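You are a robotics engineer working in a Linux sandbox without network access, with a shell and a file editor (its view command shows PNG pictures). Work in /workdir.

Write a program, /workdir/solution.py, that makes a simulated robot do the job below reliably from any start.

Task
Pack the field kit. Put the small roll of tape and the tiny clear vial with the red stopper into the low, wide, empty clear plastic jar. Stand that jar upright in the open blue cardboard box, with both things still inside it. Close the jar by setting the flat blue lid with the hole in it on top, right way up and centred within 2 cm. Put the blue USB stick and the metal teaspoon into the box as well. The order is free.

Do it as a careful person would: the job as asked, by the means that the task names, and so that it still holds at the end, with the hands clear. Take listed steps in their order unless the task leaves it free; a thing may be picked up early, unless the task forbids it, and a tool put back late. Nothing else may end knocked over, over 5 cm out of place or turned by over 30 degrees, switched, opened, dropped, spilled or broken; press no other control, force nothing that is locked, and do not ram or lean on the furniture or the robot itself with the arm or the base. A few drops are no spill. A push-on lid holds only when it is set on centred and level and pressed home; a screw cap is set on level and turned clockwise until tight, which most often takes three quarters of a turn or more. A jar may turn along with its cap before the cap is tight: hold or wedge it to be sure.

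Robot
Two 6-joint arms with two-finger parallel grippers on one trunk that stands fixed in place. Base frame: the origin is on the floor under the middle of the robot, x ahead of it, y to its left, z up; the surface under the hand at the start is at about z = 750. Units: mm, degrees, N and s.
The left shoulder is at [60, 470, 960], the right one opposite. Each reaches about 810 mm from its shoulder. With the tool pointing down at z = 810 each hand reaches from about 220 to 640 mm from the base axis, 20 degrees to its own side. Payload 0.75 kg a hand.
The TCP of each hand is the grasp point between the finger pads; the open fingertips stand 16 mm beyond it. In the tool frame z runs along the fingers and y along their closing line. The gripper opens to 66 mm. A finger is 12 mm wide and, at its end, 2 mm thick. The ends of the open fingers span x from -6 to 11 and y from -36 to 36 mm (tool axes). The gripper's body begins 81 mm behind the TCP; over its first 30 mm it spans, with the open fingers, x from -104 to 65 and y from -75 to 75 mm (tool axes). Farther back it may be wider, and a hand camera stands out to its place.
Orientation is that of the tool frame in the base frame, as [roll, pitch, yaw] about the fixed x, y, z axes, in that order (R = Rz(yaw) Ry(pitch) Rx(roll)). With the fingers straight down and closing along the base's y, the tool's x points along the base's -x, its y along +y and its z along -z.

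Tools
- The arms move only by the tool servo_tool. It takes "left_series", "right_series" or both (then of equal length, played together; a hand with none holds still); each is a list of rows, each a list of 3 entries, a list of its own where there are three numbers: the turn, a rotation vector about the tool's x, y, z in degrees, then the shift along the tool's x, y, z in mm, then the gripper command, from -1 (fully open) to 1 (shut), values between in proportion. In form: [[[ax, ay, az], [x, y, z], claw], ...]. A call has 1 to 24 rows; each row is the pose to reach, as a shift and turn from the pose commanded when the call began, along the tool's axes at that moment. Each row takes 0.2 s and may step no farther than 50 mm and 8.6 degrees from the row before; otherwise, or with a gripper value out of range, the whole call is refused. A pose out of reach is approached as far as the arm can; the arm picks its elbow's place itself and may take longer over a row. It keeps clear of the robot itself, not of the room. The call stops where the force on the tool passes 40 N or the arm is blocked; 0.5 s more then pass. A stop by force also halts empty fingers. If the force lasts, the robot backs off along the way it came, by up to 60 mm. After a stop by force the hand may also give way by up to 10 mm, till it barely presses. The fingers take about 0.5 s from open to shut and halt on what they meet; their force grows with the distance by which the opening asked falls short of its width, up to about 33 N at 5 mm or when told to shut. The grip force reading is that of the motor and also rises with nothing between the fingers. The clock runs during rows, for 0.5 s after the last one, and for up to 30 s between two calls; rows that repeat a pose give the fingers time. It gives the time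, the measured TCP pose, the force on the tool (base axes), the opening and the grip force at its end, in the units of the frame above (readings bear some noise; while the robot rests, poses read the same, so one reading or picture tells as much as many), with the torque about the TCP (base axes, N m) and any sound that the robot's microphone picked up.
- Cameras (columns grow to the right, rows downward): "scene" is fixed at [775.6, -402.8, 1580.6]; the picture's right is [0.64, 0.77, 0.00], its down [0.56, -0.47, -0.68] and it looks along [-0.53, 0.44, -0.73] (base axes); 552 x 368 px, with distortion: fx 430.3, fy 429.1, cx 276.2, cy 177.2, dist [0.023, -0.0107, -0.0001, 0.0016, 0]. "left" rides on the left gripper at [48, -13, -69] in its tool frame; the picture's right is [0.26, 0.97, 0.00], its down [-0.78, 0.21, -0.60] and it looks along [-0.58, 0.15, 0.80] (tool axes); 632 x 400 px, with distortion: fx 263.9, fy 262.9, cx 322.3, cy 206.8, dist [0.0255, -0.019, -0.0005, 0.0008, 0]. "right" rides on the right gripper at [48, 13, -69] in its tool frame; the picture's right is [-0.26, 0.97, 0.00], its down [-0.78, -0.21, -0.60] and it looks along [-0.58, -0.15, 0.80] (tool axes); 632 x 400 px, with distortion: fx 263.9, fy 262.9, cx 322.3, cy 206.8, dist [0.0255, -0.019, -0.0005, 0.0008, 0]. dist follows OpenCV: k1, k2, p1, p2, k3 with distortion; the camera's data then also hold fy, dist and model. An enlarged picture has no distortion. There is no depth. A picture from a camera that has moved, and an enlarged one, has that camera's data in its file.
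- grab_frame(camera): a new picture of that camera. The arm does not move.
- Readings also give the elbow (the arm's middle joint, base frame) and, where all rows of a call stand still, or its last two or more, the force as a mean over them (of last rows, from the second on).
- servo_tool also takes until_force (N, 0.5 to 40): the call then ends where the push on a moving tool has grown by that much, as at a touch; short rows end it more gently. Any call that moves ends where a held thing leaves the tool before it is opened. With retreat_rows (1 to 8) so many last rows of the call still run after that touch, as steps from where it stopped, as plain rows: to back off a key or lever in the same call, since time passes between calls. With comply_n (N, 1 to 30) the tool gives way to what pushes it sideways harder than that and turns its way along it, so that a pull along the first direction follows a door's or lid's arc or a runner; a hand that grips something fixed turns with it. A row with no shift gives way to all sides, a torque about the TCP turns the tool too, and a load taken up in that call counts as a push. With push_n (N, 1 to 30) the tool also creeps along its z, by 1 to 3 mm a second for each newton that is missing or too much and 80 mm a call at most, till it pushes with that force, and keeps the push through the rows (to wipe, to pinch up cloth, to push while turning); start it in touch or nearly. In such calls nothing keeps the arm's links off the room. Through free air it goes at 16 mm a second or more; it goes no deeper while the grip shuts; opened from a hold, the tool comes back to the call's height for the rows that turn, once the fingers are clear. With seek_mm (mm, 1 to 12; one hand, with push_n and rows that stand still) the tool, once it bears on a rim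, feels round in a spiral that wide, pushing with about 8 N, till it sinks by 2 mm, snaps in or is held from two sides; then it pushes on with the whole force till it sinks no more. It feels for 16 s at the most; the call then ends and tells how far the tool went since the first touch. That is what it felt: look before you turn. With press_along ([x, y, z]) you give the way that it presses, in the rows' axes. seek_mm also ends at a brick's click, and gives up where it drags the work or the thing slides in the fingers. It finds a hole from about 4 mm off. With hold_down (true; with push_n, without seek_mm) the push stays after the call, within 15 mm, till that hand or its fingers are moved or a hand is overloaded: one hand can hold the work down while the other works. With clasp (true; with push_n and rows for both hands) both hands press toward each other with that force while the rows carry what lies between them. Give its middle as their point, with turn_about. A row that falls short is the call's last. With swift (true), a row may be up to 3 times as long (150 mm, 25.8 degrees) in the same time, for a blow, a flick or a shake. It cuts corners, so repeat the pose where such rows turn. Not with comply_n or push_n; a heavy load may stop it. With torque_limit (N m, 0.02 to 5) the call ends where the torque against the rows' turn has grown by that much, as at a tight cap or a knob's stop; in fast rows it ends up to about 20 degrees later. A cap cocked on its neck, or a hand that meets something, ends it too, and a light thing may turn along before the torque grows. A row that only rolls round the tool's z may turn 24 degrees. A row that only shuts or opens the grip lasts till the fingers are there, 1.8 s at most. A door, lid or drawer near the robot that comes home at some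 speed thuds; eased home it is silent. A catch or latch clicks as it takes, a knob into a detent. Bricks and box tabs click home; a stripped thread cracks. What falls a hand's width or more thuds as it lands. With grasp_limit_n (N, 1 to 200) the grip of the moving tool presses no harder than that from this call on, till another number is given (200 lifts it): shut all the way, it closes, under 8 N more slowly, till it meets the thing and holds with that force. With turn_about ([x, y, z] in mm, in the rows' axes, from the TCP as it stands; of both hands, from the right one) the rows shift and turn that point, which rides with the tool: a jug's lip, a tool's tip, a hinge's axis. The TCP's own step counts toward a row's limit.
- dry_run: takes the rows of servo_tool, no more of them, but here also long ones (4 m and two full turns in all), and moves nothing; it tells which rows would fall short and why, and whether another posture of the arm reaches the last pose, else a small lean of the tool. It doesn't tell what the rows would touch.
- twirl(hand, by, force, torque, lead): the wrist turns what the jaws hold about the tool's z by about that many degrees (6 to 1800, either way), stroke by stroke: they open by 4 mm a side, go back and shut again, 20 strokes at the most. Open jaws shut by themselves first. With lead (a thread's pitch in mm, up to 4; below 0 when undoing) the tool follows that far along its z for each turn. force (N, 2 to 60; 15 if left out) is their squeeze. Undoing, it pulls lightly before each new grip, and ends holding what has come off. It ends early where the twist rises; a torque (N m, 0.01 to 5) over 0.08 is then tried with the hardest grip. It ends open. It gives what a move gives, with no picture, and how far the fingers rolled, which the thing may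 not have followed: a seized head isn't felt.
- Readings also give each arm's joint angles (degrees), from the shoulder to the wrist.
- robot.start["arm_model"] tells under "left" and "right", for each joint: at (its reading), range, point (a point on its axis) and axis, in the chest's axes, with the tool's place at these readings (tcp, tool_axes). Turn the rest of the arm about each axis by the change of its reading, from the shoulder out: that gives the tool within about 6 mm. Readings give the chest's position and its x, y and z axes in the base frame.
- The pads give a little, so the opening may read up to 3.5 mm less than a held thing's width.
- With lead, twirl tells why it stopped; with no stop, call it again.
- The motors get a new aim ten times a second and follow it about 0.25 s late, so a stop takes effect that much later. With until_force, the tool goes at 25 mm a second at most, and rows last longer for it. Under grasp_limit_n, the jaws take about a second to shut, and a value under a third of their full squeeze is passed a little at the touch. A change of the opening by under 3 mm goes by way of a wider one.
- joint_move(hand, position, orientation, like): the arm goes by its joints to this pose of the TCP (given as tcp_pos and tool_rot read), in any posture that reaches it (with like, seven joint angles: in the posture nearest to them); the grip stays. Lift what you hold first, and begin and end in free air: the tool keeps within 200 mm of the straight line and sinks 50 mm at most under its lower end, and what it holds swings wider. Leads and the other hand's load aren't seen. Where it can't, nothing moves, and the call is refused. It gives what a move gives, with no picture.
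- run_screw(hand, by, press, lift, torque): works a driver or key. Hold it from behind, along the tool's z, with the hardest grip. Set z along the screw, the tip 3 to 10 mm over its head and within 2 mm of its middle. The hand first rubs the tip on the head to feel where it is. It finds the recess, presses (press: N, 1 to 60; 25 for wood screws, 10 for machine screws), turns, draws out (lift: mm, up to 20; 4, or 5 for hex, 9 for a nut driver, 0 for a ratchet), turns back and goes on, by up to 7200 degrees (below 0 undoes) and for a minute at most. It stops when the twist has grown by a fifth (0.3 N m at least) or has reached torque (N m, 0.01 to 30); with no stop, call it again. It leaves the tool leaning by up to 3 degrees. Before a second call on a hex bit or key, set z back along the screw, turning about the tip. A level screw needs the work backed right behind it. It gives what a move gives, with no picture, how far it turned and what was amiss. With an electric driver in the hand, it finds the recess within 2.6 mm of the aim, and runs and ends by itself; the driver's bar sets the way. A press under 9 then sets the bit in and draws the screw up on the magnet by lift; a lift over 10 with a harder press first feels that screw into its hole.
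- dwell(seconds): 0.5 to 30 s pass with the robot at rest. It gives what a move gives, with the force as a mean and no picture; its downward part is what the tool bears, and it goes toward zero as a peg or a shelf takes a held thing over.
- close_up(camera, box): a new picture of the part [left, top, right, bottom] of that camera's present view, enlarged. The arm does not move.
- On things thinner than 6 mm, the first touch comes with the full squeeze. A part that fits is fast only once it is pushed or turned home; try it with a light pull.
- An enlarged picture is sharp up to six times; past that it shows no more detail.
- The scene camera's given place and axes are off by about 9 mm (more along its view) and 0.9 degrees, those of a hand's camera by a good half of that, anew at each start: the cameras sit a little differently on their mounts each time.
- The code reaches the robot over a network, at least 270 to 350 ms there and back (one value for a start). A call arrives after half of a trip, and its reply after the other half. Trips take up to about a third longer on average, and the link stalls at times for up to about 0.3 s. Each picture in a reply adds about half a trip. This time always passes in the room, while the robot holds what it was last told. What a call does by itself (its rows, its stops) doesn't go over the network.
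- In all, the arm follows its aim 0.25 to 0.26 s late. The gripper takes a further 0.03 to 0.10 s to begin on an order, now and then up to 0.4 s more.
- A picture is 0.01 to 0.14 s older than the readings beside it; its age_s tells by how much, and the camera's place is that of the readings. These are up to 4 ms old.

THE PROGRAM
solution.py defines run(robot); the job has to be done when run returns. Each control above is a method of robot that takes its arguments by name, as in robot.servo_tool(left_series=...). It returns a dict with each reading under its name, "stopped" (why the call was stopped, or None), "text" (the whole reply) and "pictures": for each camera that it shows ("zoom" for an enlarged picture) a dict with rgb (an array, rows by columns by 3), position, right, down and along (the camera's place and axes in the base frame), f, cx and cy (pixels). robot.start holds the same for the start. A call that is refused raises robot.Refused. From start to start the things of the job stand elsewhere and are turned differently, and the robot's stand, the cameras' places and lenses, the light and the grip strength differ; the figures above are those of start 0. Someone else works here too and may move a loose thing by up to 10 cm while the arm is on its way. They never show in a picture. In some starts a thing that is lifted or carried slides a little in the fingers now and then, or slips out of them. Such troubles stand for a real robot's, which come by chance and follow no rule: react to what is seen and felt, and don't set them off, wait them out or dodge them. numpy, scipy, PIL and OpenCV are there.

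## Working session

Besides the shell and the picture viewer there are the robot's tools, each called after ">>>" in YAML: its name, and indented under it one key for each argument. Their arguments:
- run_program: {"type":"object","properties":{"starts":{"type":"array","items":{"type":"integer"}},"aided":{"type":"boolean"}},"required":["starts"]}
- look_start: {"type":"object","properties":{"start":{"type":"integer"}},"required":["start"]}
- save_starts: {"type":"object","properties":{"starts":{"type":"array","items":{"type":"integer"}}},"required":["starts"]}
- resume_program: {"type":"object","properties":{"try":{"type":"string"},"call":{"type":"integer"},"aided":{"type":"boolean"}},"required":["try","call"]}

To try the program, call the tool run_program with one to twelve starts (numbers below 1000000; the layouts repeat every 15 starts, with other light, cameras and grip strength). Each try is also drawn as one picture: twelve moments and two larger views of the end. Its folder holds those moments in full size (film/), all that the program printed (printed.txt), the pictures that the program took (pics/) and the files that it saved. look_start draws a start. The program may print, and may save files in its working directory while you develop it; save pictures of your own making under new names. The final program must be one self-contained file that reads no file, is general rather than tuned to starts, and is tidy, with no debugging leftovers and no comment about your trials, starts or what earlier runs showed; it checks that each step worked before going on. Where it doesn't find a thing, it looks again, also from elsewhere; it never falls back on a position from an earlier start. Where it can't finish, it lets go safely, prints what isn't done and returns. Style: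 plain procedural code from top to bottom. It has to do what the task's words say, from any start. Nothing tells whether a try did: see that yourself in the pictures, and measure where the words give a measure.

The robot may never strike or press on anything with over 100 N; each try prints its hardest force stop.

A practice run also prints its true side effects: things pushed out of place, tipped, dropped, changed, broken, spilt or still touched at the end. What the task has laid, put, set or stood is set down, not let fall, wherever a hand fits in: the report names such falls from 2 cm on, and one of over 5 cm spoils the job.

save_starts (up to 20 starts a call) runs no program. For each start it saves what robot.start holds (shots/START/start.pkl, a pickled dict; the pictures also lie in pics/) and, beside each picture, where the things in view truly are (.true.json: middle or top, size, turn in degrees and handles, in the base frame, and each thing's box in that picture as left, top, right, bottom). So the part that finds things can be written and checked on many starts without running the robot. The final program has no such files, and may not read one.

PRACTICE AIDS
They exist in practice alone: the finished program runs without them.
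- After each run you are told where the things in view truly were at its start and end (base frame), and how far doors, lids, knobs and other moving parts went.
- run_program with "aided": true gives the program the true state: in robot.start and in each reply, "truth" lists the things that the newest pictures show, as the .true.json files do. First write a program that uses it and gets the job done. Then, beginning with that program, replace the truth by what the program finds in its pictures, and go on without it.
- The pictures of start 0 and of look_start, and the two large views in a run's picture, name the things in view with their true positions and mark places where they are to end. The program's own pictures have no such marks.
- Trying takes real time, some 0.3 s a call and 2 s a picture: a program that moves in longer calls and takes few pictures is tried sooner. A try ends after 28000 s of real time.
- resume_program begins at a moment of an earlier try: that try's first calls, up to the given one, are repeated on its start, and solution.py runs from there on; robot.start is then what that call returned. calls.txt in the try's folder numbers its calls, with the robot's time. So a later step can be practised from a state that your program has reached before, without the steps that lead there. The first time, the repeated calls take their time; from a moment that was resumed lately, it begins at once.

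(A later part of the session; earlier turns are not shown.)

```bash
cd /workdir/runs; sed -n '/pack tape/,$p' 011_start39/trace.txt | cut -c1-110 | head -34; echo ===40; sed -n '/pack lid/,$p' 011_start40/trace.txt | cut -c1-130| head -34; echo ===44;  sed -n '/pack vial/,$p' 011_start44/trace.txt | cut -c1-110 | grep -v "^ *lower" | head -48; echo ===41; sed -n '/pack spoon/,/pack stick/p' 011_start41/trace.txt | cut -c1-130 | head -24
```

```text
> pack tape call 175
 plan tape = cost 35 left lean 0 tip 0 y150 
 sighted tape = 0.70 [259.0 331.0 750.0] y0 d[-1.0  0.8  0.0] v43
 lower left = True w26.7 miss[-1.5 -0.5 -0.2]
 sighted tape = None  v44
 pick_up tape left = False w65.5
> pack tape call 188
 plan tape = cost 35 left lean 0 tip 0 y150 
 sighted tape = None  v45
 forget tape = None 
 pick_up tape left = False w65.5
> pack tape call 191
 > search tape call 191
  sighted_anywhere tape = 0.92 [290.8 382.5 750.0] y0 
 search tape = True 
 plan tape = cost 35 left lean 0 tip 0 y160 
 sighted tape = None  v52
 forget tape = None 
 pick_up tape left = False w65.5
> pack tape call 201
 > search tape call 201
  sighted_anywhere tape = 0.77 [290.8 382.5 750.0] y0 
 search tape = True 
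 plan tape = cost 35 left lean 0 tip 0 y160 
 sighted tape = None  v59
 forget tape = None 
 pick_up tape left = False w65.5
> pack tape call 211
 > search tape call 211
  sighted_anywhere tape = 0.62 [291.0 382.5 750.0] y0 
  sighted_anywhere tape = None 
  sighted_anywhere tape = None 
  sighted_anywhere tape = None 
  sighted_anywhere tape = None 
===40
> pack lid call 258
 plan lid = cost 0 right lean 0 tip 0 y30 
 sighted lid = 0.97 [230.5  71.5 750.0] y0 d[-1.0 -0.5  0.0] v68
 lower right = True w53.6 miss[-0.6 -2.2 -2.5]
 sighted lid = 0.99 [230.5  71.8 750.0] y0 d[0.0 0.2 0.0] v69
 lower right = True w53.6 miss[0.1 0.5 1.2]
 pick_up lid right = True w31.5
 best_end right = [266.5 -66.3 801.0] y24 
 !! stopped 287 servo_tool stopped in row 7 (right hand): the held thing left the tool; the commanded pose is now the measured one
 sighted jar = 0.57 [266.0 -66.0 752.0] y0 d[-0.5  0.2  0.0] v70
 take_home right = False 
 let_go right = None w65.6
 forget lid = None 
> pack lid call 293
 > search lid call 293
  sighted_anywhere lid = None 
  sighted_anywhere lid = None 
  sighted_anywhere lid = None 
  sighted_anywhere lid = None 
  sighted_anywhere lid = None 
  sighted_anywhere lid = None 
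  sighted_anywhere lid = None 
  sighted_anywhere lid = None 
  sighted_anywhere lid = None 
  sighted_anywhere lid = None 
  sighted_anywhere lid = None 
  sighted_anywhere lid = None 
  sighted_anywhere lid = None 
  sighted_anywhere lid = None 
  sighted_anywhere lid = None 
  sighted_anywhere lid = None 
  sighted_anywhere lid = None 
  sighted_anywhere lid = None 
 search lid = False 
===44
> pack vial call 200
 plan vial = cost 10 left lean 0 tip 0 y89 
 sighted vial = 1.01 [474.8 147.2 753.0] y90 d[1.0 0.2 0.0] v49
 sighted vial = 1.02 [474.8 147.2 753.0] y90 d[0.0 0.0 0.0] v50
 pick_up vial left = True w7.9
 best_end left = [267.7 -56.7 778.0] y24 
 sighted jar = 0.68 [268.0 -58.7 752.0] y0 d[-1.8  0.0  0.0] v51
 sighted box = 0.87 [316.5 -72.0 750.0] y-0 d[ 0.4 -0.1  0.0] v52
 sighted vial = 0.91 [269.0 -57.9 825.5] y31 d[ 0.8 -1.7  0.0] v53
 let_go left = None w66.1
 take_home left = True 
 sighted jar = 0.70 [268.5 -58.2 752.0] y0 d[0.5 0.5 0.0] v54
 sighted vial = 0.99 [266.1 -56.1 774.0] y25 d[ 0.5 -0.2 -4.0] v54
> pack lid call 233
 plan lid = cost 0 left lean 0 tip 0 y30 
 sighted lid = 0.95 [244.0 134.2 750.0] y0 d[0.5 0.2 0.0] v55
 sighted lid = 0.97 [243.5 134.0 750.0] y0 d[-0.5 -0.2  0.0] v56
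 pick_up lid left = True w31.1
 best_end left = [268.5 -58.2 801.0] y24 
 sighted jar = None  v57
 sighted box = 0.81 [316.3 -72.0 750.0] y-0 d[ 0.1 -0.1  0.0] v58
 forget jar = None 
 take_home left = False 
 > put_aside left call 258
  best_end left = [260.0  60.0 750.0] y30 
  let_go left = None w65.6
> pack jar call 269
 > search jar call 269
  sighted_anywhere jar = None 
  sighted_anywhere jar = 0.57 [268.0 -57.9 752.0] y0 
 search jar = True 
> pack lid call 280
 plan lid = cost 0 right lean 0 tip 0 y70 
 sighted lid = 0.96 [258.2  60.2 750.0] y0 d[-1.5  0.0 -0.5] v67
 sighted lid = None  v68
 pick_up lid right = False w65.7
> pack lid call 295
 plan lid = cost 0 right lean 0 tip 0 y70 
 sighted lid = None  v69
 forget lid = None 
 pick_up lid right = False w65.7
> pack lid call 298
 > search lid call 298
  sighted_anywhere lid = 0.96 [334.8  58.0 750.0] y0 
 search lid = True 
 plan lid = cost 0 left lean 0 tip 0 y300 
 sighted lid = 0.97 [334.8  58.2 750.0] y0 d[0.0 0.2 0.0] v77
 sighted lid = 0.98 [334.8  58.0 750.0] y0 d[ 0.0 -0.2  0.0] v78
===41
> pack spoon call 61
 plan spoon = cost 2 right lean 0 tip 0 y276 
 sighted spoon = 0.65 [ 401.2 -175.0  750.0] y275 d[ 0.0 -0.5  0.0] v28
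 lower right = True w26.5 miss[ 0.3 -0.0 -0.4]
 sighted spoon = 0.71 [ 402.2 -177.0  750.0] y272 d[ 1.0 -2.0  0.0] v29
 lower right = True w26.5 miss[ 1.0 -0.4 -0.3]
 !! stopped 79 servo_tool stopped in row 12 (right hand): the held thing left the tool; the commanded pose is now the measured one
 pick_up spoon right = True w0.2
 best_end right = [395.4  -0.6 752.0] y24 
 take_home right = False 
 let_go right = None w65.8
 forget spoon = None 
> pack spoon call 83
 > search spoon call 83
  sighted_anywhere spoon = 0.55 [651.5 496.2 750.0] y144 
  sighted_anywhere spoon = 0.76 [ 399.4 -148.3  750.0] y269 
 search spoon = True 
 plan spoon = cost 2 right lean 5 tip 0 y269 
 sighted spoon = 0.71 [ 398.9 -148.8  750.0] y270 d[-0.5 -0.5  0.0] v38
 lower right = True w25.8 miss[ 1.3 -0.3  0.2]
 sighted spoon = 0.62 [ 399.2 -149.0  750.0] y270 d[ 0.2 -0.2  0.0] v39
 lower right = True w25.8 miss[ 0.1 -0.5 -0.7]
 pick_up spoon right = True w4.8
 best_end right = [395.4  11.4 752.0] y36 
```

```bash
cd /workdir; wc -l src/*.py; cat tools/build.sh; cat src/a_head.py src/b_cam.py src/c_move.py
```

```text
  152 src/a_head.py
   99 src/b_cam.py
  143 src/c_move.py
  163 src/d_cal.py
  221 src/f_find.py
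  175 src/g_plan.py
  129 src/h_look.py
  221 src/i_steps.py
   18 src/y_begin.py
   23 src/z_run.py
 1344 total
#!/bin/bash
cd /workdir
case "$1" in
 final) cat src/[a-z]_*.py > solution.py;;
 dev) cat src/[a-z]_*.py tools/dbg_tail.py $2 > solution.py;;
 *) cat src/[a-y]_*.py $1 tools/dbg_tail.py > solution.py;;
esac
python3 -m py_compile solution.py && wc -l solution.py
"""Packs the field kit: jar into the box, tape and vial into the jar, stick and spoon into the box, lid on the jar.

The arms and cameras are first calibrated against each other on the triangles of the tablecloth. After that every
thing is found by fitting its shape in the pictures, looked at again just before it is gripped and while it is held,
and checked where it has been set down. Units are mm and degrees, places are in the base frame.
"""
import contextlib
import itertools

import cv2
import numpy as np
from scipy.optimize import least_squares
from scipy.spatial import cKDTree
from scipy.spatial.transform import Rotation

TABLE = 750.0
CARRY = TABLE + 75  # the level of a thing's underside while it is carried
CLEAR = TABLE + 100  # the least level of the fingertips while they travel open
WORK_AREA = (150, 780, -560, 560)
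UP = np.array([0.0, 0.0, 1.0])
TIP = np.array([3.0, 0.0, 16.0])  # the middle between the fingertips' ends, in the tool frame
SIDE = {"left": 1, "right": -1}

# Each part of a thing is an upright prism over a rounded rectangle, given in the thing's own frame:
# middle along x, half length and half width without the rounding, radius of the rounding, height.
SHAPES = {"box": [(0, 100, 60, 0, 52)],
          "jar": [(0, 0, 0, 36, 50)],
          "tape": [(0, 0, 0, 21.5, 18)],
          "lid": [(0, 0, 0, 38, 8), (0, 0, 0, 15.5, 15)],
          "vial": [(0, 20.5, 0, 4.5, 9)],
          "stick": [(0, 21, 0, 9, 9)],
          "spoon": [(47, 8, 0, 14.5, 10), (-20, 45, 0, 5, 14)]}
WALL = {"box": 4, "jar": 2}

# Where the pads bear in the thing's frame, how much lower the fingertips end, the width held, the opening for it.
GRIPS = {"spoon": ((0, 0, 8), 7, 6, 26),
         "stick": ((-5, 0, 4.5), 2.5, 18, 42),
         "jar": ((0, 35, 43), 11, 1, 22),
         "tape": ((0, 16.5, 14), 6, 10, 27),
         "vial": ((0, 0, 4), 3.3, 8, 28),
         "lid": ((0, 0, 12), 3.5, 31, 54)}
HOME = {"spoon": "box", "stick": "box", "jar": "box", "tape": "jar", "vial": "jar", "lid": "jar"}

# What is learnt while the program runs.
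arms = {}
scene = {}
things = {}
set_by_hand = set()  # the things that have been set down, not dropped, where they are
refuted = []  # the names and places of things that a closer look did not show there


# ---------------------------------------------------------------- geometry

def turn(axis, degrees):
    """Rotation matrices about the base axis 0, 1 or 2, for one angle or an array of them."""
    a = np.radians(np.asarray(degrees, float))
    i, j = (axis + 1) % 3, (axis + 2) % 3
    R = np.zeros(a.shape + (3, 3))
    R[..., axis, axis] = 1
    R[..., i, i] = R[..., j, j] = np.cos(a)
    R[..., j, i] = np.sin(a)
    R[..., i, j] = -np.sin(a)
    return R


def from_vector(degrees):
    return Rotation.from_rotvec(degrees, degrees=True).as_matrix()


def to_vector(R):
    return Rotation.from_matrix(R).as_rotvec(degrees=True)


def length(v):
    return np.linalg.norm(v, axis=-1)


def bearing(v):
    return np.degrees(np.arctan2(v[..., 1], v[..., 0]))


def wrap(degrees):
    return (degrees + 180) % 360 - 180


def shoulder(hand):
    return np.array([60.0, 470.0 * SIDE[hand], 960.0])


def forward(hand, q):
    """TCP and tool axes for the joint angles: heading, shoulder, elbow, forearm roll, wrist pitch, tool roll."""
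    q = np.asarray(q, float)
    upper = turn(2, q[..., 0]) @ turn(1, q[..., 1])
    fore = upper @ turn(1, q[..., 2] - 90)
    R = fore @ turn(0, q[..., 3]) @ turn(1, q[..., 4]) @ turn(0, q[..., 5]) @ turn(1, 90)
    return shoulder(hand) + upper @ [60.0, 0.0, 300.0] + 300 * fore[..., 0] + 200 * R[..., 2], R


def inverse(hand, p, R):
    """Joint angles, elbow up, for TCP poses. Beyond its reach the arm comes out stretched."""
    wrist = p - 200 * R[..., 2] - shoulder(hand)
    upper, bend, d = np.hypot(60, 300), np.degrees(np.arctan2(60, 300)), length(wrist)
    elbow = np.degrees(np.arccos(np.clip((d * d - upper ** 2 - 300 ** 2) / (600 * upper), -1, 1)))
    lift = np.degrees(np.arccos(np.clip((d * d + upper ** 2 - 300 ** 2) / (2 * d * upper), -1, 1)))
    q = [bearing(wrist), np.degrees(np.arccos(wrist[..., 2] / d)) - lift - bend, elbow + bend]
    M = np.swapaxes(turn(2, q[0]) @ turn(1, q[1] + q[2] - 90), -1, -2) @ R @ turn(1, -90)
    q += [np.degrees(np.arctan2(M[..., 1, 0], -M[..., 2, 0])), np.degrees(np.arccos(np.clip(M[..., 0, 0], -1, 1))),
          np.degrees(np.arctan2(M[..., 0, 1], M[..., 0, 2]))]
    return np.stack(q, -1)


def true_tool(hand, q, error):
    """The true TCP and tool axes at the joint readings q.

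    error holds the offsets of the six joints, the shift (3) and tilt (2) of the arm's foot, and the shift (3) and
    turn (3) of the camera on its mount.
    """
    tcp, tool = forward(hand, q + error[:6])
    tilt = from_vector([error[9], error[10], 0])
    return shoulder(hand) + error[6:9] + (tcp - shoulder(hand)) @ tilt.T, tilt @ tool


def joints_for(hand, p, R):
    """The joint readings at which the tool is truly at these poses."""
    error = arms[hand]["error"]
    tilt = from_vector([error[9], error[10], 0])
    return inverse(hand, (p - shoulder(hand) - error[6:9]) @ tilt + shoulder(hand), tilt.T @ R) - error[:6]


def corner_gap(aside, above):
    """The signed distance from an upright solid, from how far a point is beside it and above it."""
    return np.where((aside > 0) & (above > 0), np.hypot(aside, above), np.maximum(aside, above))


def within_reach(hand, q, opening=66):
    """Whether joint readings are within their ranges and keep the hand off the robot's base and shoulder."""
    hull = [[x, y, z] for x in (-104, -50, 10, 71) for y in (-24, 24) for z in (-81, -100)]
    for back in (0, 11, 22, 33, 44, 55, 68, 97):
        half = min(37, 8 + 0.43 * back)
        hull += [[x, y * (opening / 2 + half), 16 - back] for x in (-half, half) for y in (-1, 1)]
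    tcp, tool = forward(hand, q)
    points = tcp[..., None, :] + hull @ np.swapaxes(tool, -1, -2)
    gap = np.minimum(corner_gap(points[..., 0] - 167, points[..., 2] - 840),
                     corner_gap(length((points - shoulder(hand))[..., :2]) - 80, points[..., 2] - 950))
    return np.all((q > [-120, -60, 30, -80, 14, -168]) & (q < [120, 66, 168, 80, 118, 168]), -1) & (gap.min(-1) > 5)


def pointing(heading, lean=0.0, spin=0.0):
    """Tool axes with the fingers down, their ends leaning toward the heading, spun about their own axis."""
    return turn(2, heading) @ turn(1, -np.asarray(lean, float)) @ turn(2, spin) @ turn(1, 180)


# ---------------------------------------------------------------- cameras

def as_given(picture):
    """A view: the picture with its lens and with the camera's place as the robot gives it."""
    R = Rotation.from_matrix(np.array([picture[k] for k in ("right", "down", "along")], float).T).as_matrix()
    K = np.array([[picture["f"], 0, picture["cx"]], [0, picture.get("fy", picture["f"]), picture["cy"]], [0, 0, 1.0]])
    return {"rgb": picture["rgb"], "K": K, "dist": np.array(picture.get("dist", np.zeros(5)), float),
            "p": np.array(picture["position"], float), "R": R}


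def read_joints(hand, view):
    """The joint readings at which a hand's view, as given, was taken."""
    p, R = arms[hand]["mount"]
    tool = view["R"] @ R.T
    return inverse(hand, view["p"] - tool @ p, tool)


def hand_camera(hand, q, error):
    """True place and axes of a hand's camera at the joint readings q."""
    tcp, tool = true_tool(hand, q, error)
    p, R = arms[hand]["mount"]
    return tcp + tool @ (p + error[11:14]), tool @ from_vector(error[14:17]) @ R


def scene_camera(error):
    return scene["p"] + error[:3], from_vector(error[3:]) @ scene["R"]


def corrected(camera, picture):
    view = as_given(picture)
    view["camera"] = camera
    if camera == "scene":
        view["p"], view["R"] = scene_camera(scene["error"])
    else:
        view["q"], view["width"] = read_joints(camera, view), arms[camera]["width"]
        view["p"], view["R"] = hand_camera(camera, view["q"], arms[camera]["error"])
    return view


def photo(robot, camera):
    return corrected(camera, robot.grab_frame(camera=camera)["pictures"][camera])


def enlarged(robot, camera, box):
    return corrected(camera, robot.close_up(camera=camera, box=[int(v) for v in box])["pictures"]["zoom"])


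def scene_tiles(robot):
    """Threefold enlargements of all parts of the scene picture that show the work area."""
    height, width = scene["view"]["rgb"].shape[:2]
    uv = project(scene["view"], grid(WORK_AREA, TABLE, 20))
    boxes = [[(width - 6) * i / 3, (height - 4) * j / 3, (width - 6) * (i + 1) / 3 + 6, (height - 4) * (j + 1) / 3 + 4]
             for j in range(3) for i in range(3)]
    return [enlarged(robot, "scene", b) for b in boxes if np.all((uv > b[:2]) & (uv < b[2:]), -1).sum() > 3]


def project(view, points):
    """Pixels of points; those far outside the lens's field land far outside the picture."""
    d = (np.asarray(points, float) - view["p"]) @ view["R"]
    x, y = d[..., 0] / np.maximum(d[..., 2], 1e-3), d[..., 1] / np.maximum(d[..., 2], 1e-3)
    k1, k2, p1, p2 = view["dist"][:4]
    r2 = x * x + y * y
    g = 1 + k1 * r2 + k2 * r2 * r2
    uv = np.stack([x * g + 2 * p1 * x * y + p2 * (r2 + 2 * x * x), y * g + 2 * p2 * x * y + p1 * (r2 + 2 * y * y)], -1)
    return np.where((r2 < 3)[..., None], uv * view["K"].diagonal()[:2] + view["K"][:2, 2], -9999)


def in_picture(view, uv, margin=0):
    height, width = view["rgb"].shape[:2]
    return np.all((uv >= margin) & (uv <= [width - 1 - margin, height - 1 - margin]), -1)


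def on_level(p, rays, z):
    """Where rays from the point p meet the level z."""
    return p + rays * ((z - p[..., 2]) / np.minimum(rays[..., 2], -1e-3))[..., None]


def grid(window, z, step=1.0):
    """Points on the level z over a window (x from, x to, y from, y to); rows run along x."""
    x, y = np.meshgrid(np.arange(window[0], window[1], step), np.arange(window[2], window[3], step), indexing="ij")
    return np.stack([x, y, np.full_like(x, z)], -1)


def sample(views, points):
    """The colours at an array of points (rows by columns by 3), and where any of the views holds them."""
    colours = np.zeros(points.shape, np.float32)
    seen = np.zeros(points.shape[:2], bool)
    for view in views:
        uv = project(view, points).astype(np.float32)
        inside = in_picture(view, uv)
        colours[inside] = cv2.remap(view["rgb"], uv[..., 0], uv[..., 1], cv2.INTER_LINEAR)[inside]
        seen |= inside
    return colours, seen


def disc(diameter):
    return cv2.getStructuringElement(cv2.MORPH_ELLIPSE, (diameter, diameter))


# ---------------------------------------------------------------- moving the soft arms

def note(reply):
    """Keeps the readings of a reply."""
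    for hand, arm in arms.items():
        arm["read"] = (np.array(reply[hand + "_tcp_pos"], float),
                       Rotation.from_euler("xyz", reply[hand + "_tool_rot"], degrees=True).as_matrix())
        arm["q"] = inverse(hand, *arm["read"])
        arm["width"] = reply[hand + "_grip_width"]


def where(hand):
    return true_tool(hand, arms[hand]["q"], arms[hand]["error"])


def go_by_joints(robot, hand, p, R):
    """An absolute command, after which the commanded pose is known again."""
    angles = Rotation.from_matrix(R).as_euler("xyz", degrees=True)
    note(robot.joint_move(hand=hand, position=[float(v) for v in p], orientation=[float(v) for v in angles]))
    arms[hand].update(command=inverse(hand, p, R), lost=False)


def regain_command(robot, hand):
    """After a stop the commanded pose is only roughly known. In free air it is set anew."""
    p, R = where(hand)
    if arms[hand]["lost"] and (p + R @ TIP)[2] > CARRY - 5:
        with contextlib.suppress(robot.Refused):
            go_by_joints(robot, hand, *forward(hand, arms[hand]["command"]))


def in_short_steps(hand, commands):
    """Puts further commands between those that lie too far apart for one row."""
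    commands = np.vstack([arms[hand]["command"], commands])
    ps, Rs = forward(hand, commands)
    steps = np.maximum(length(np.diff(ps, axis=0)) / 45, length(to_vector(Rs[1:] @ np.swapaxes(Rs[:-1], 1, 2))) / 8)
    return np.vstack([np.linspace(a, b, int(n) + 2)[1:] for a, b, n in zip(commands, commands[1:], steps)])


def play(robot, hand, commands, **options):
    """Sends joint commands as rows of tool poses. False if the arm was stopped or fell short."""
    arm = arms[hand]
    commands = in_short_steps(hand, commands)
    for first in range(0, len(commands), 24):
        p0, R0 = forward(hand, arm["command"])
        ps, Rs = forward(hand, commands[first:first + 24])
        rows = [[to_vector(R0.T @ R).tolist(), ((p - p0) @ R0).tolist(), arm["claw"]] for p, R in zip(ps, Rs)]
        reply = robot.servo_tool(**{hand + "_series": rows}, **options)
        note(reply)
        arm["command"] = commands[first:first + 24][-1]
        if reply["stopped"] or "out of reach" in reply["text"]:
            arm.update(command=arm["q"] - arm["lag"].mean(0), lost=True)
            return False
    return True


def eased(rows):
    t = np.linspace(0, 1, int(max(2, np.ceil(1.5 * rows))) + 1)[1:, None]
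    return t * t * (3 - 2 * t)


def straight_path(hand, q0, p, R, speed):
    """Joint readings, one set for each row, that take the wrist straight to its goal and keep a held thing level."""
    p0, R0 = true_tool(hand, q0, arms[hand]["error"])
    change = joints_for(hand, p, R) - q0
    rough_yaw = change[0] - change[5]
    twist = R @ R0.T
    yaw = rough_yaw + wrap(np.degrees(np.arctan2(twist[1, 0] - twist[0, 1], twist[0, 0] + twist[1, 1])) - rough_yaw)
    tilt = to_vector(turn(2, -yaw) @ twist)
    t = eased(max(length(p - p0) / speed, np.hypot(yaw, length(tilt)) / min(6, speed / 3)))
    Rs = turn(2, yaw * t[:, 0]) @ from_vector(t * tilt) @ R0
    swing = 200 * (Rs[..., 2] - R0[:, 2] - t * (R[:, 2] - R0[:, 2])) * [1, 1, 0]
    return joints_for(hand, p0 + t * (p - p0) + swing, Rs)


def joint_path(hand, p, R):
    """Joint readings that go evenly to a pose, raised where the tool would dip on the way."""
    q0, p0 = arms[hand]["q"], where(hand)[0]
    change = joints_for(hand, p, R) - q0
    t = eased(max(length(p - p0) / 35, length(change[3:]) / 7))
    ps, Rs = true_tool(hand, q0 + t * change, arms[hand]["error"])
    ps[:, 2] = np.maximum(ps[:, 2], min(p[2], p0[2]))
    return joints_for(hand, ps, Rs)


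def follow(robot, hand, path, touching):
    """Leads each joint by the lag that its friction causes, and ends with the commands that keep it at rest."""
    arm = arms[hand]
    resting = arm["lag"].mean(0)
    lag, way, last, commands = arm["q"] - arm["command"], np.zeros(6), arm["q"], []
    for q in path:
        moving = np.abs(q - last) > 0.04
        way = np.where(moving, np.sign(q - last), way)
        last = np.where(moving, q, last)
        wanted = np.where(way > 0, arm["lag"][0], np.where(way < 0, arm["lag"][1], lag))
        lag = lag + np.clip(wanted - lag, -1.2, 1.2)
        commands.append(q - lag)
    commands += [path[-1] - wanted] * 3 + [path[-1] - resting]
    moved = np.abs(path[-1] - path[max(0, len(path) - 6)]) + np.abs(path[-1] - arm["q"]) / 4 > 0.3
    if not play(robot, hand, np.array(commands)):
        return False
    short = arm["q"] - path[-1]
    if not touching and np.abs(short).max() < 1.2:
        arm["lag"] += 0.4 * short * moved * [way > 0, way < 0]
    return True


def move(robot, hand, p, R, speed=35.0, within=None, touching=False):
    """Takes the tool truly to a pose, at up to speed mm a row. Returns how far it ends from there."""
    for _ in range(4):
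        regain_command(robot, hand)
        if not follow(robot, hand, straight_path(hand, arms[hand]["q"], p, R, speed), touching):
            break
        if within is None or length(where(hand)[0] - p) < within:
            break
    return length(where(hand)[0] - p)


def rise(robot, hand, z, speed=20.0):
    """Lifts the tool straight up, if its fingertips are under the level z."""
    p, R = where(hand)
    missing = z - (p + R @ TIP)[2]
    if missing > 5:
        move(robot, hand, p + missing * UP, R, speed)


def travel(robot, hand, p, R):
    """Takes an empty hand to a pose high over the things on the table."""
    rise(robot, hand, CLEAR)
    regain_command(robot, hand)
    follow(robot, hand, joint_path(hand, p, R), False)


def set_fingers(robot, hand, opening, **options):
    """Opens or shuts the fingers where they are. Returns the opening that they read."""
    arms[hand]["claw"] = float(np.clip(1 - opening / 33, -1, 1))
    play(robot, hand, np.array([arms[hand]["command"]] * 5), **options)
    return arms[hand]["width"]


def parking_pose(hand):
    return np.array([230.0, 470.0 * SIDE[hand], 960.0]), pointing(0.0)
```

```bash
cd /workdir; cat src/d_cal.py src/f_find.py
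```

```text
# ---------------------------------------------------------------- calibration on the cloth

def cloth_levels(grey, seen):
    """The local brightness of the cloth's black and of its white, in a top view with 1 mm to the pixel."""
    patch = np.ones((25, 25), np.uint8)
    black = cv2.morphologyEx(np.where(seen, grey, 255).astype(np.float32), cv2.MORPH_OPEN, patch)
    return cv2.blur(black, (15, 15)), cv2.blur(cv2.morphologyEx(grey, cv2.MORPH_CLOSE, patch), (15, 15))


def cloth_triangles(rgb, seen, window):
    """The middles of the whole black triangles in a top view of the window."""
    grey = cv2.GaussianBlur(rgb.mean(2), (0, 0), 0.7)
    black, white = cloth_levels(grey, seen)
    dark = ((grey < 0.55 * black + 0.45 * white) | ~seen).astype(np.uint8)
    cores = cv2.erode(cv2.morphologyEx(dark, cv2.MORPH_OPEN, disc(7)), np.ones((3, 3), np.uint8))
    count, labels, stats, middles = cv2.connectedComponentsWithStats(cores, connectivity=4)
    coloured = cv2.blur(np.ptp(rgb, axis=2) / np.maximum(white, 20), (3, 3)) > 0.33
    foreign = cv2.dilate((coloured | ~seen).astype(np.uint8), np.ones((7, 7), np.uint8))
    whole = np.bincount(labels.ravel(), foreign.ravel(), count) == 0
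    whole &= (stats[:, 4] > 170) & (stats[:, 4] < 420) & (stats[:, 2:4].max(1) < 33) & (stats[:, 2:4].min(1) > 14)
    return middles[whole, ::-1] + [window[0], window[2]]


def triangles_under_hand(view):
    height = view["p"][2] - TABLE
    reach = min(450, 3 * height)
    window = (view["p"][0] - reach, view["p"][0] + reach, view["p"][1] - reach, view["p"][1] + reach)
    points = grid(window, TABLE)
    rgb, seen = sample([view], points)
    seen &= ((points - view["p"]) @ view["R"][:, 2]) ** 2 < 3 * height * view["K"][0, 0]
    return cloth_triangles(rgb * seen[..., None], seen, window)


def bend_onto(points, seed, tree):
    """Warps points onto the nearest ones of the tree by a homography that is grown outward from one seed."""
    origin = points[seed].copy()
    at = (points - origin) / 100
    spread = length(at) * 100
    for radius, gate in ((45, 10), (70, 8), (100, 7), (140, 6), (200, 5), (300, 4), (900, 3), (900, 2), (900, 1.5)):
        gap, nearest = tree.query(at * 100 + origin)
        weight = (spread < radius) * (gap < 1.5 * gate) / np.hypot(1, 3 * gap / gate)
        x, y, one, zero = at[:, 0], at[:, 1], np.ones(len(at)), np.zeros(len(at))
        A = np.stack([np.stack([x, y, one, zero, zero, zero, -x * x, -x * y], 1),
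                      np.stack([zero, zero, zero, x, y, one, -x * y, -y * y], 1)], 1) * weight[:, None, None]
        b = ((tree.data[nearest] - origin) / 100 - at) * weight[:, None]
        A = A.reshape(-1, 8)
        h = np.linalg.solve(A.T @ A + np.diag([1, 1, 0.1, 1, 1, 0.1, 4, 4]) * 0.02, A.T @ b.ravel())
        warped = np.c_[at, one] @ (np.eye(3) + np.append(h, 0).reshape(3, 3)).T
        at = warped[:, :2] / warped[:, 2:]
    return tree.query(at * 100 + origin)


def match_cloth(view):
    """Pairs the triangles in a hand's view with those of the map. The cloth's waves tell the right pairing."""
    points = triangles_under_hand(view)
    if len(points) < 15:
        return None
    p, R = scene_camera(scene["error"])
    tree = cKDTree(on_level(p, scene["triangles"] @ R.T, TABLE)[:, :2])
    mapped = tree.query(points)[0] < 22
    company = mapped * ((length(points[:, None] - points) < 70) & mapped).sum(1)
    seed = np.argmax(company / (1 + length(points - view["p"][:2]) / (view["p"][2] - TABLE)))
    trials = [bend_onto(points + tree.data[k] - points[seed], seed, tree)
              for k in tree.query_ball_point(points[seed], 65)]
    scores = np.array([np.exp(-0.5 * (gap / 0.5) ** 2).sum() for gap, _ in trials] + [0, 0])
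    if scores.max() < max(12, 1.35 * np.sort(scores)[-2]):
        return None
    gap, nearest = trials[np.argmax(scores)]
    good = gap < 1.2
    rays = (np.c_[points[good], np.full(good.sum(), TABLE)] - view["p"]) @ view["R"]
    return {"hand": view["camera"], "q": view["q"], "rays": rays, "scene_rays": scene["triangles"][nearest[good]]}


def fingertips_in_camera(hand, views):
    """Where the middle between the open fingertips lies in the camera's axes, from their outline in the views."""
    whites = [view["rgb"].mean(2) / np.percentile(view["rgb"].mean(2), 85) for view in views]
    backdrop = cv2.GaussianBlur(np.minimum(np.max(whites, 0), 0.8).astype(np.float32), (0, 0), 0.8)
    corners = np.array([[-3.8, 2], [-1.7, 16], [8, 16], [12.9, 2]])
    rim, outward = [], []
    for a, b in zip(corners, corners[1:]):
        normal = np.array([a[1] - b[1], 0, b[0] - a[0]]) / length(b - a)
        for x, z in np.linspace(a, b, 12)[1:-1]:
            rim += [[x, -33, z], [x, 33, z]]
            outward += [normal, normal]
    rim, outward = np.array(rim), np.array(outward)
    error, (p, R) = arms[hand]["error"], arms[hand]["mount"]
    lens = dict(views[0], p=p + error[11:14], R=from_vector(error[14:17]) @ R)
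    for step in (1.0, 0.25):
        shifts = np.stack(np.meshgrid(*[np.arange(-8, 9) * step] * 3), -1).reshape(-1, 1, 3)
        contrast = 0
        for sign in (1, -1):
            uv = project(lens, rim - shifts + sign * (0.3 + step) * outward).astype(np.float32)
            contrast = contrast + sign * cv2.remap(backdrop, uv[..., 0], uv[..., 1], cv2.INTER_LINEAR).mean(1)
        lens["p"] = lens["p"] + shifts[np.argmax(contrast), 0]
    return (TIP - lens["p"]) @ lens["R"] if contrast.max() > 0.2 else None


def split_errors(errors):
    return {"scene": errors[:6], "left": errors[6:23], "right": errors[23:]}


def cloth_misfit(errors, pair):
    """How far apart, on the table, a hand's camera and the scene camera put the same triangles."""
    p, R = hand_camera(pair["hand"], pair["q"], errors[pair["hand"]])
    scene_p, scene_R = scene_camera(errors["scene"])
    return (on_level(p, pair["rays"] @ R.T, TABLE) - on_level(scene_p, pair["scene_rays"] @ scene_R.T, TABLE))[:, :2]


def fit_calibration():
    """Fits the errors of both arms and all cameras to the paired triangles and the fingertips seen so far."""
    usual = np.array([8, 8, 8, 0.7, 0.7, 0.7] + [1, 1, 1, 2.5, 2.5, 2.5, 1, 1, 1, 0.3, 0.3, 4, 4, 4, 0.3, 0.3, 0.3] * 2)

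    def residuals(vector):
        errors = split_errors(vector)
        parts = [vector / usual / 3]
        for pair in scene["pairs"]:
            nearness = np.minimum(1, (pair["rays"][:, 2:] / 250) ** -2)
            parts.append((2 * nearness * cloth_misfit(errors, pair)).ravel())
        for hand, arm in arms.items():
            if arm["tips"] is not None:
                (p, R), error = arm["mount"], errors[hand]
                parts += [p + error[11:14] + from_vector(error[14:17]) @ R @ arm["tips"] - TIP] * 8
        return np.concatenate(parts)

    start = np.r_[scene["error"], arms["left"]["error"], arms["right"]["error"]]
    errors = split_errors(least_squares(residuals, start, loss="soft_l1", x_scale=usual, max_nfev=40).x)
    scene["error"], arms["left"]["error"], arms["right"]["error"] = errors["scene"], errors["left"], errors["right"]
    scene["view"]["p"], scene["view"]["R"] = scene_camera(scene["error"])
    misfits = [np.median(length(cloth_misfit(errors, pair))) for pair in scene["pairs"]]
    if misfits and max(misfits) > 2:
        del scene["pairs"][int(np.argmax(misfits))]
        fit_calibration()


def map_cloth(robot):
    """Keeps the scene camera's rays to the cloth's triangles."""
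    window = (130, 900, -750, 800)
    middles = cloth_triangles(*sample(scene_tiles(robot), grid(window, TABLE)), window)
    scene["triangles"] = (np.c_[middles, np.full(len(middles), TABLE)] - scene["p"]) @ scene["R"]


def calibrate(robot, hand):
    """Looks at the cloth from varied postures, and from spare ones too where few of the pictures can be paired."""
    postures = [(290, 330, 900, 0, 0), (280, 330, 860, 0, -70), (330, 220, 860, 0, 70), (330, 110, 880, 15, -20),
                (340, -10, 890, 25, 140), (460, 200, 880, 10, 155), (420, 260, 900, -15, -140),
                (330, 300, 930, -15, -30), (380, 120, 920, 5, -110), (300, 180, 930, 0, 20), (420, 330, 900, 0, -90)]
    views, paired = [], 0
    for x, y, z, lean, spin in postures:
        p = np.array([x, y * SIDE[hand], z], float)
        travel(robot, hand, p, pointing(bearing(p - shoulder(hand)), lean, spin * SIDE[hand]))
        views.append(photo(robot, hand))
        pair = match_cloth(views[-1])
        if pair:
            scene["pairs"].append(pair)
            paired += 1
        if paired >= 6 and len(views) >= 7:
            break
    fit_calibration()
    arms[hand]["tips"] = fingertips_in_camera(hand, views)
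    fit_calibration()
    return sum(pair["hand"] == hand for pair in scene["pairs"]) >= 3


# ---------------------------------------------------------------- finding things in the pictures

# Hue, its tolerance, and the least saturation.
COLOURS = {"box": (203, 9, 0.4), "lid": (222, 10, 0.4), "stick": (226, 13, 0.3), "tape": (188, 18, 0.22),
           "vial": (357, 16, 0.42), "mat": (172, 22, 0.15)}
CLOTH_STEPS = (0, 31), (29, 16), (29, -16)


def whitened(view, masked=True):
    """A view with the cloth's white at one and with no value where the hand's own fingers are."""
    rgb = view["rgb"].astype(np.float32) / scene["casts"][view["camera"]]
    rgb /= np.percentile(rgb.mean(2), 92)
    if masked and view["camera"] != "scene":
        p, R = true_tool(view["camera"], view["q"], arms[view["camera"]]["error"])
        points = hand_points(view["width"])
        for side in (1, -1):
            rays = (p + points[(points[:, 1] * side >= 0) & (points[:, 2] > -54)] @ R.T - view["p"]) @ view["R"]
            uv = (rays / np.maximum(rays[:, 2:], 5)) @ view["K"][:2].T
            cv2.fillConvexPoly(rgb, cv2.convexHull(uv.astype(np.int32)), [np.nan] * 3)
    return dict(view, rgb=rgb)


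def colour_cast(picture):
    pixels = picture["rgb"].reshape(-1, 3).astype(np.float32)
    white = np.median(pixels[pixels.min(1) > np.percentile(pixels.min(1), 85)], 0)
    return white / white.mean()


def top_view(views, window, z):
    rgb, seen = sample(views, grid(window, z))
    seen &= ~np.isnan(rgb[..., 0])
    return np.nan_to_num(rgb) * seen[..., None], seen


def colour_map(views, window, levels, name):
    """From 0 to 1, how far all levels show a thing's colour; no value where one of them is hidden."""
    hue, tolerance, least = COLOURS[name]
    layers = []
    for z in levels:
        rgb, seen = top_view(views, window, z)
        h, s, v = cv2.split(cv2.cvtColor(cv2.GaussianBlur(rgb, (0, 0), 0.6), cv2.COLOR_RGB2HSV))
        likeness = np.clip(2 - np.abs(wrap(h - hue)) / tolerance, 0, 1) * np.clip((s * v / (v + 0.03) / least - 0.6) * 2, 0, 1)
        layers.append(np.where(seen, likeness, np.nan))
    return np.min(layers, 0)


def edge_map(views, window, z):
    """Edges as complex numbers: their clearness, at twice the angle of their normal."""
    rgb, seen = top_view(views, window, z)
    tone = cv2.GaussianBlur(np.log(rgb + 0.15), (0, 0), 0.5)
    tone = 3 * tone - 2 * tone.mean(2, keepdims=True)
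    slope = cv2.Sobel(tone, cv2.CV_32F, 0, 1, scale=0.125) + 1j * cv2.Sobel(tone, cv2.CV_32F, 1, 0, scale=0.125)
    square, energy = (slope ** 2).mean(2), (np.abs(slope) ** 2).mean(2)
    scale = 0.75 * cv2.GaussianBlur(energy, (0, 0), 0.7) + 0.25 * cv2.GaussianBlur(energy, (0, 0), 2.5) + 0.015 ** 2
    square = cv2.GaussianBlur(square.real, (0, 0), 0.7) + 1j * cv2.GaussianBlur(square.imag, (0, 0), 0.7)
    return np.where(cv2.erode(seen.astype(np.uint8), disc(5)), square / scale, np.nan)


def tone_map(views, window, z):
    """Brightness as a share of the white nearby."""
    rgb, seen = top_view(views, window, z)
    grey = cv2.GaussianBlur(rgb.mean(2), (0, 0), 0.6)
    white = cv2.blur(cv2.morphologyEx(grey, cv2.MORPH_CLOSE, np.ones((35, 35), np.uint8)), (15, 15))
    return np.where(cv2.erode(seen.astype(np.uint8), disc(5)), grey / np.maximum(white, 0.3), np.nan)


def oddness_map(tone):
    """From 0 to 1, where the tone is unlike that one step of the cloth's pattern away, on most sides."""
    low, high = cv2.erode(np.nan_to_num(tone, nan=9), disc(5)), cv2.dilate(np.nan_to_num(tone), disc(5))
    low, high = (np.pad(np.where(np.isnan(tone), np.nan, bound), 32, constant_values=np.nan) for bound in (low, high))
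    rows, columns = tone.shape
    parts = [np.s_[32 + way * x:32 + way * x + rows, 32 + way * y:32 + way * y + columns]
             for x, y in CLOTH_STEPS for way in (1, -1)]
    odd = np.sort([np.maximum(tone - high[part], low[part] - tone) for part in parts], 0)
    return np.clip((np.where(np.isnan(odd[4]), odd[1], odd[2]) - 0.04) * 8, 0, 1)


def foreign_map(views, window, z):
    """One where there is neither the cloth nor the white floor of the box."""
    rgb, seen = top_view(views, window, z)
    rgb = cv2.blur(rgb, (3, 3))
    plain = np.ptp(rgb, axis=2) < 0.04 + 0.25 * rgb.max(2)
    near_white = cv2.dilate(cv2.erode((plain & (rgb.min(2) > 0.35)).astype(np.uint8), disc(5)), disc(29))
    return np.where(seen, 1.0 - near_white * plain, np.nan)


def outline(middle, half_length, half_width, radius):
    """Points along a rounded rectangle, as complex numbers, and their outward normals."""
    points, normals = [], []
    for k in range(4):
        way, (reach, half) = 1j ** k, (half_width, half_length) if k % 2 else (half_length, half_width)
        along = np.arange(-half + 1, half, 2)
        count = int(radius) if half_length < 10 or half_width else 0
        arc = np.exp(0.5j * np.pi * (np.arange(count) + 0.5) / max(count, 1))
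        points += [way * (reach + radius + 1j * along), way * (reach + 1j * half + radius * arc)]
        normals += [np.full(len(along), way), way * arc]
    return middle + np.concatenate(points), np.concatenate(normals)


def edge_cue(edges, shape, weight):
    points, normals = outline(*shape)
    return edges, points, weight * normals ** 2 / len(points)


def area_cue(likeness, shape, inward, outward, weight):
    """Likeness is wanted at these distances inside of the outline, and not wanted at those outside."""
    points, normals = outline(*shape)
    offsets = np.array([-d for d in inward] + list(outward))
    shares = np.array([1 / len(inward)] * len(inward) + [-1 / max(len(outward), 1)] * len(outward))
    return likeness, (points + offsets[:, None] * normals).ravel(), np.repeat(weight * shares / len(points), len(points))


def cues(name, views, window, floor):
    """Two groups of marks that together tell a thing standing on the level floor: maps, points and weights."""
    def edges(height):
        return edge_map(views, window, floor + height)

    def colour(*heights):
        return colour_map(views, window, floor + np.array(heights), name)

    if name == "box":
        return [[edge_cue(edges(52), (0, 99, 59, 0), 1)], [area_cue(colour(2, 50), (0, 100, 60, 0), [1], [2, 5], 1)]]
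    if name == "jar":
        blue = area_cue(colour_map(views, window, [floor + 50], "lid"), (0, 0, 0, 35.5), [5], [], -0.7)
        rim = edges(50)
        return [[edge_cue(rim, (0, 0, 0, 35.5), 1), blue],
                [edge_cue(rim, (0, 0, 0, 35.5), 0.4), edge_cue(edges(2), (0, 0, 0, 33), 0.8)]]
    if name == "lid":
        blue = colour(2, 6)
        return [[edge_cue(edges(6), (0, 0, 0, 37.5), 0.5), edge_cue(edges(15), (0, 0, 0, 15), 0.5)],
                [area_cue(blue, (0, 0, 0, 38), [1, 2], [1, 3], 0.7), area_cue(blue, (0, 0, 0, 28), [0], [-24], 0.3)]]
    if name == "tape":
        top = edges(18)
        return [[edge_cue(top, (0, 0, 0, 21.5), 0.6), edge_cue(top, (0, 0, 0, 12.5), 0.4)],
                [area_cue(colour(17), (0, 0, 0, 21.5), [2, 4.5, 7], [], 0.3), edge_cue(top, (0, 0, 0, 12.5), 0.3),
                 area_cue(colour(2, 17), (0, 0, 0, 21.5), [2], [2, 5], 0.4)]]
    if name == "stick":
        top, body = edges(7), (-6, 20, 6, 3)
        return [[area_cue(colour(3, 8), body, [1, 2.5], [1.5, 4], 1)],
                [edge_cue(top, body, 0.6), edge_cue(top, (23, 6, 6, 0), 0.4)]]
    if name == "vial":
        return [[area_cue(colour(4.5), (21, 1, 1.5, 3), [1, 2.5], [3, 6], 1)], [edge_cue(edges(4.5), (-4, 17, 0, 4), 1)]]
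    shape, tone = (47.5, 8.5, 0, 14), tone_map(views, window, floor + 10)
    grey, foreign = np.clip(np.minimum(tone - 0.2, 0.85 - tone) * 8, 0, 1), foreign_map(views, window, floor + 7)
    bowl = [edge_cue(edges(10), shape, 0.7), area_cue(oddness_map(tone), shape, [2, 6], [6], 0.4),
            area_cue(grey, shape, [2, 5, 8], [6], 0.5), area_cue(foreign, shape, [3, -5], [], -0.5)]
    handle = [area_cue(foreign, (-22, 44, 0, 3.5), [2, -8], [], -0.6)]
    for height, shape in (3, (-50, 16, 0, 4.5)), (7, (-18, 16, 0, 3.5)), (10, (10, 12, 0, 2.5)):
        odd = oddness_map(tone_map(views, window, floor + height))
        handle += [edge_cue(edges(height), shape, 0.25), area_cue(odd, shape, [2], [5], 0.25)]
    return [bowl, handle]


def turned(points, weights, spin):
    """Marks turned by a complex number. The weights of edges turn along, by twice the angle."""
    return points * spin, weights * spin ** 2 if np.iscomplexobj(weights) else weights


def both(scores):
    return np.sqrt(np.maximum(scores[0], 0) * np.maximum(scores[1], 0))


def rough_score(planes, points, weights):
    """The score of one set of marks at every place of a map with 2 mm to the pixel."""
    size = int(np.abs(points).max() / 2) + 1
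    kernel, cells = np.zeros((2 * size + 1, 2 * size + 1), complex), np.round(points / 2) + size * (1 + 1j)
    np.add.at(kernel, (cells.real.astype(int), cells.imag.astype(int)), weights)
    return sum(cv2.filter2D(planes[..., k], -1, part, borderType=cv2.BORDER_CONSTANT)
               for k, part in enumerate((kernel.real, kernel.imag)) if part.any())


def rough_matches(groups, yaws, reach):
    """The best few poses within reach of the maps' middle, on a grid of 2 mm: place, as a complex number, and turn."""
    groups = [[(cv2.GaussianBlur(np.nan_to_num(planes), (0, 0), 0.8)[::2, ::2], points, weights)
               for planes, points, weights in group] for group in groups]
    best = best_yaw = 0
    for yaw in yaws:
        spin = np.exp(1j * np.radians(yaw))
        score = both([sum(rough_score(planes, *turned(points, weights, spin)) for planes, points, weights in group)
                      for group in groups])
        best, best_yaw = np.maximum(best, score), np.where(score > best, yaw, best_yaw)
    best *= 2 * length(np.moveaxis(np.indices(best.shape), 0, -1) - np.array(best.shape) / 2) < reach
    rows, columns = np.nonzero((best == cv2.dilate(best, disc(7))) & (best > 0))
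    order = np.argsort(-best[rows, columns])[:8]
    return [(2 * (rows[k] + 1j * columns[k]), best_yaw[rows[k], columns[k]]) for k in order]


def fine_score(group, places, yaws):
    """The score of a group of marks at each pose, and the share of the marks that is in view."""
    total, in_view = 0, []
    for planes, points, weights in group:
        points, weights = turned(points, weights, np.exp(1j * np.radians(yaws))[:, None])
        at = (places[:, None] + points).astype(np.complex64)
        values = cv2.remap(planes, at.imag, at.real, cv2.INTER_LINEAR, borderValue=[np.nan] * 2) @ [1, 1j]
        total = total + np.nansum((values * np.conj(weights)).real, 1)
        in_view.append(1 - np.isnan(values).mean(1))
    return total, np.mean(in_view, 0)


def fine_match(groups, place, yaw, yaw_step):
    moves = np.stack(np.meshgrid(*[[0, -1, 1]] * 3), -1).reshape(-1, 3)
    for step in (1.5, 1, 1, 0.5, 0.5, 0.25):
        places, yaws = place + step * (moves[:, 0] + 1j * moves[:, 1]), yaw + step * yaw_step / 3 * moves[:, 2]
        scores, in_view = np.swapaxes([fine_score(group, places, yaws) for group in groups], 0, 1)
        k = np.argmax(both(scores))
        place, yaw = places[k], yaws[k]
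    return both(scores / np.maximum(in_view, 0.6) ** 0.7)[k], place, yaw


def matches(name, views, window, floor, reach=np.inf):
    """The poses at which a thing best fits the views within a window, the best one first."""
    groups = [[(np.dstack([image.real, image.imag]).astype(np.float32), points, weights)
               for image, points, weights in group] for group in cues(name, views, window, floor)]
    yaw_step = {"box": 3, "spoon": 5, "stick": 10, "vial": 8}.get(name, 360)
    found = []
    for place, yaw in rough_matches(groups, np.arange(0, 180 if name == "box" else 360, yaw_step), reach):
        score, place, yaw = fine_match(groups, place, yaw, yaw_step % 360)
        found.append({"score": score, "at": np.array([window[0] + place.real, window[2] + place.imag, floor]), "yaw": yaw})
    return sorted(found, key=lambda match: -match["score"])
```

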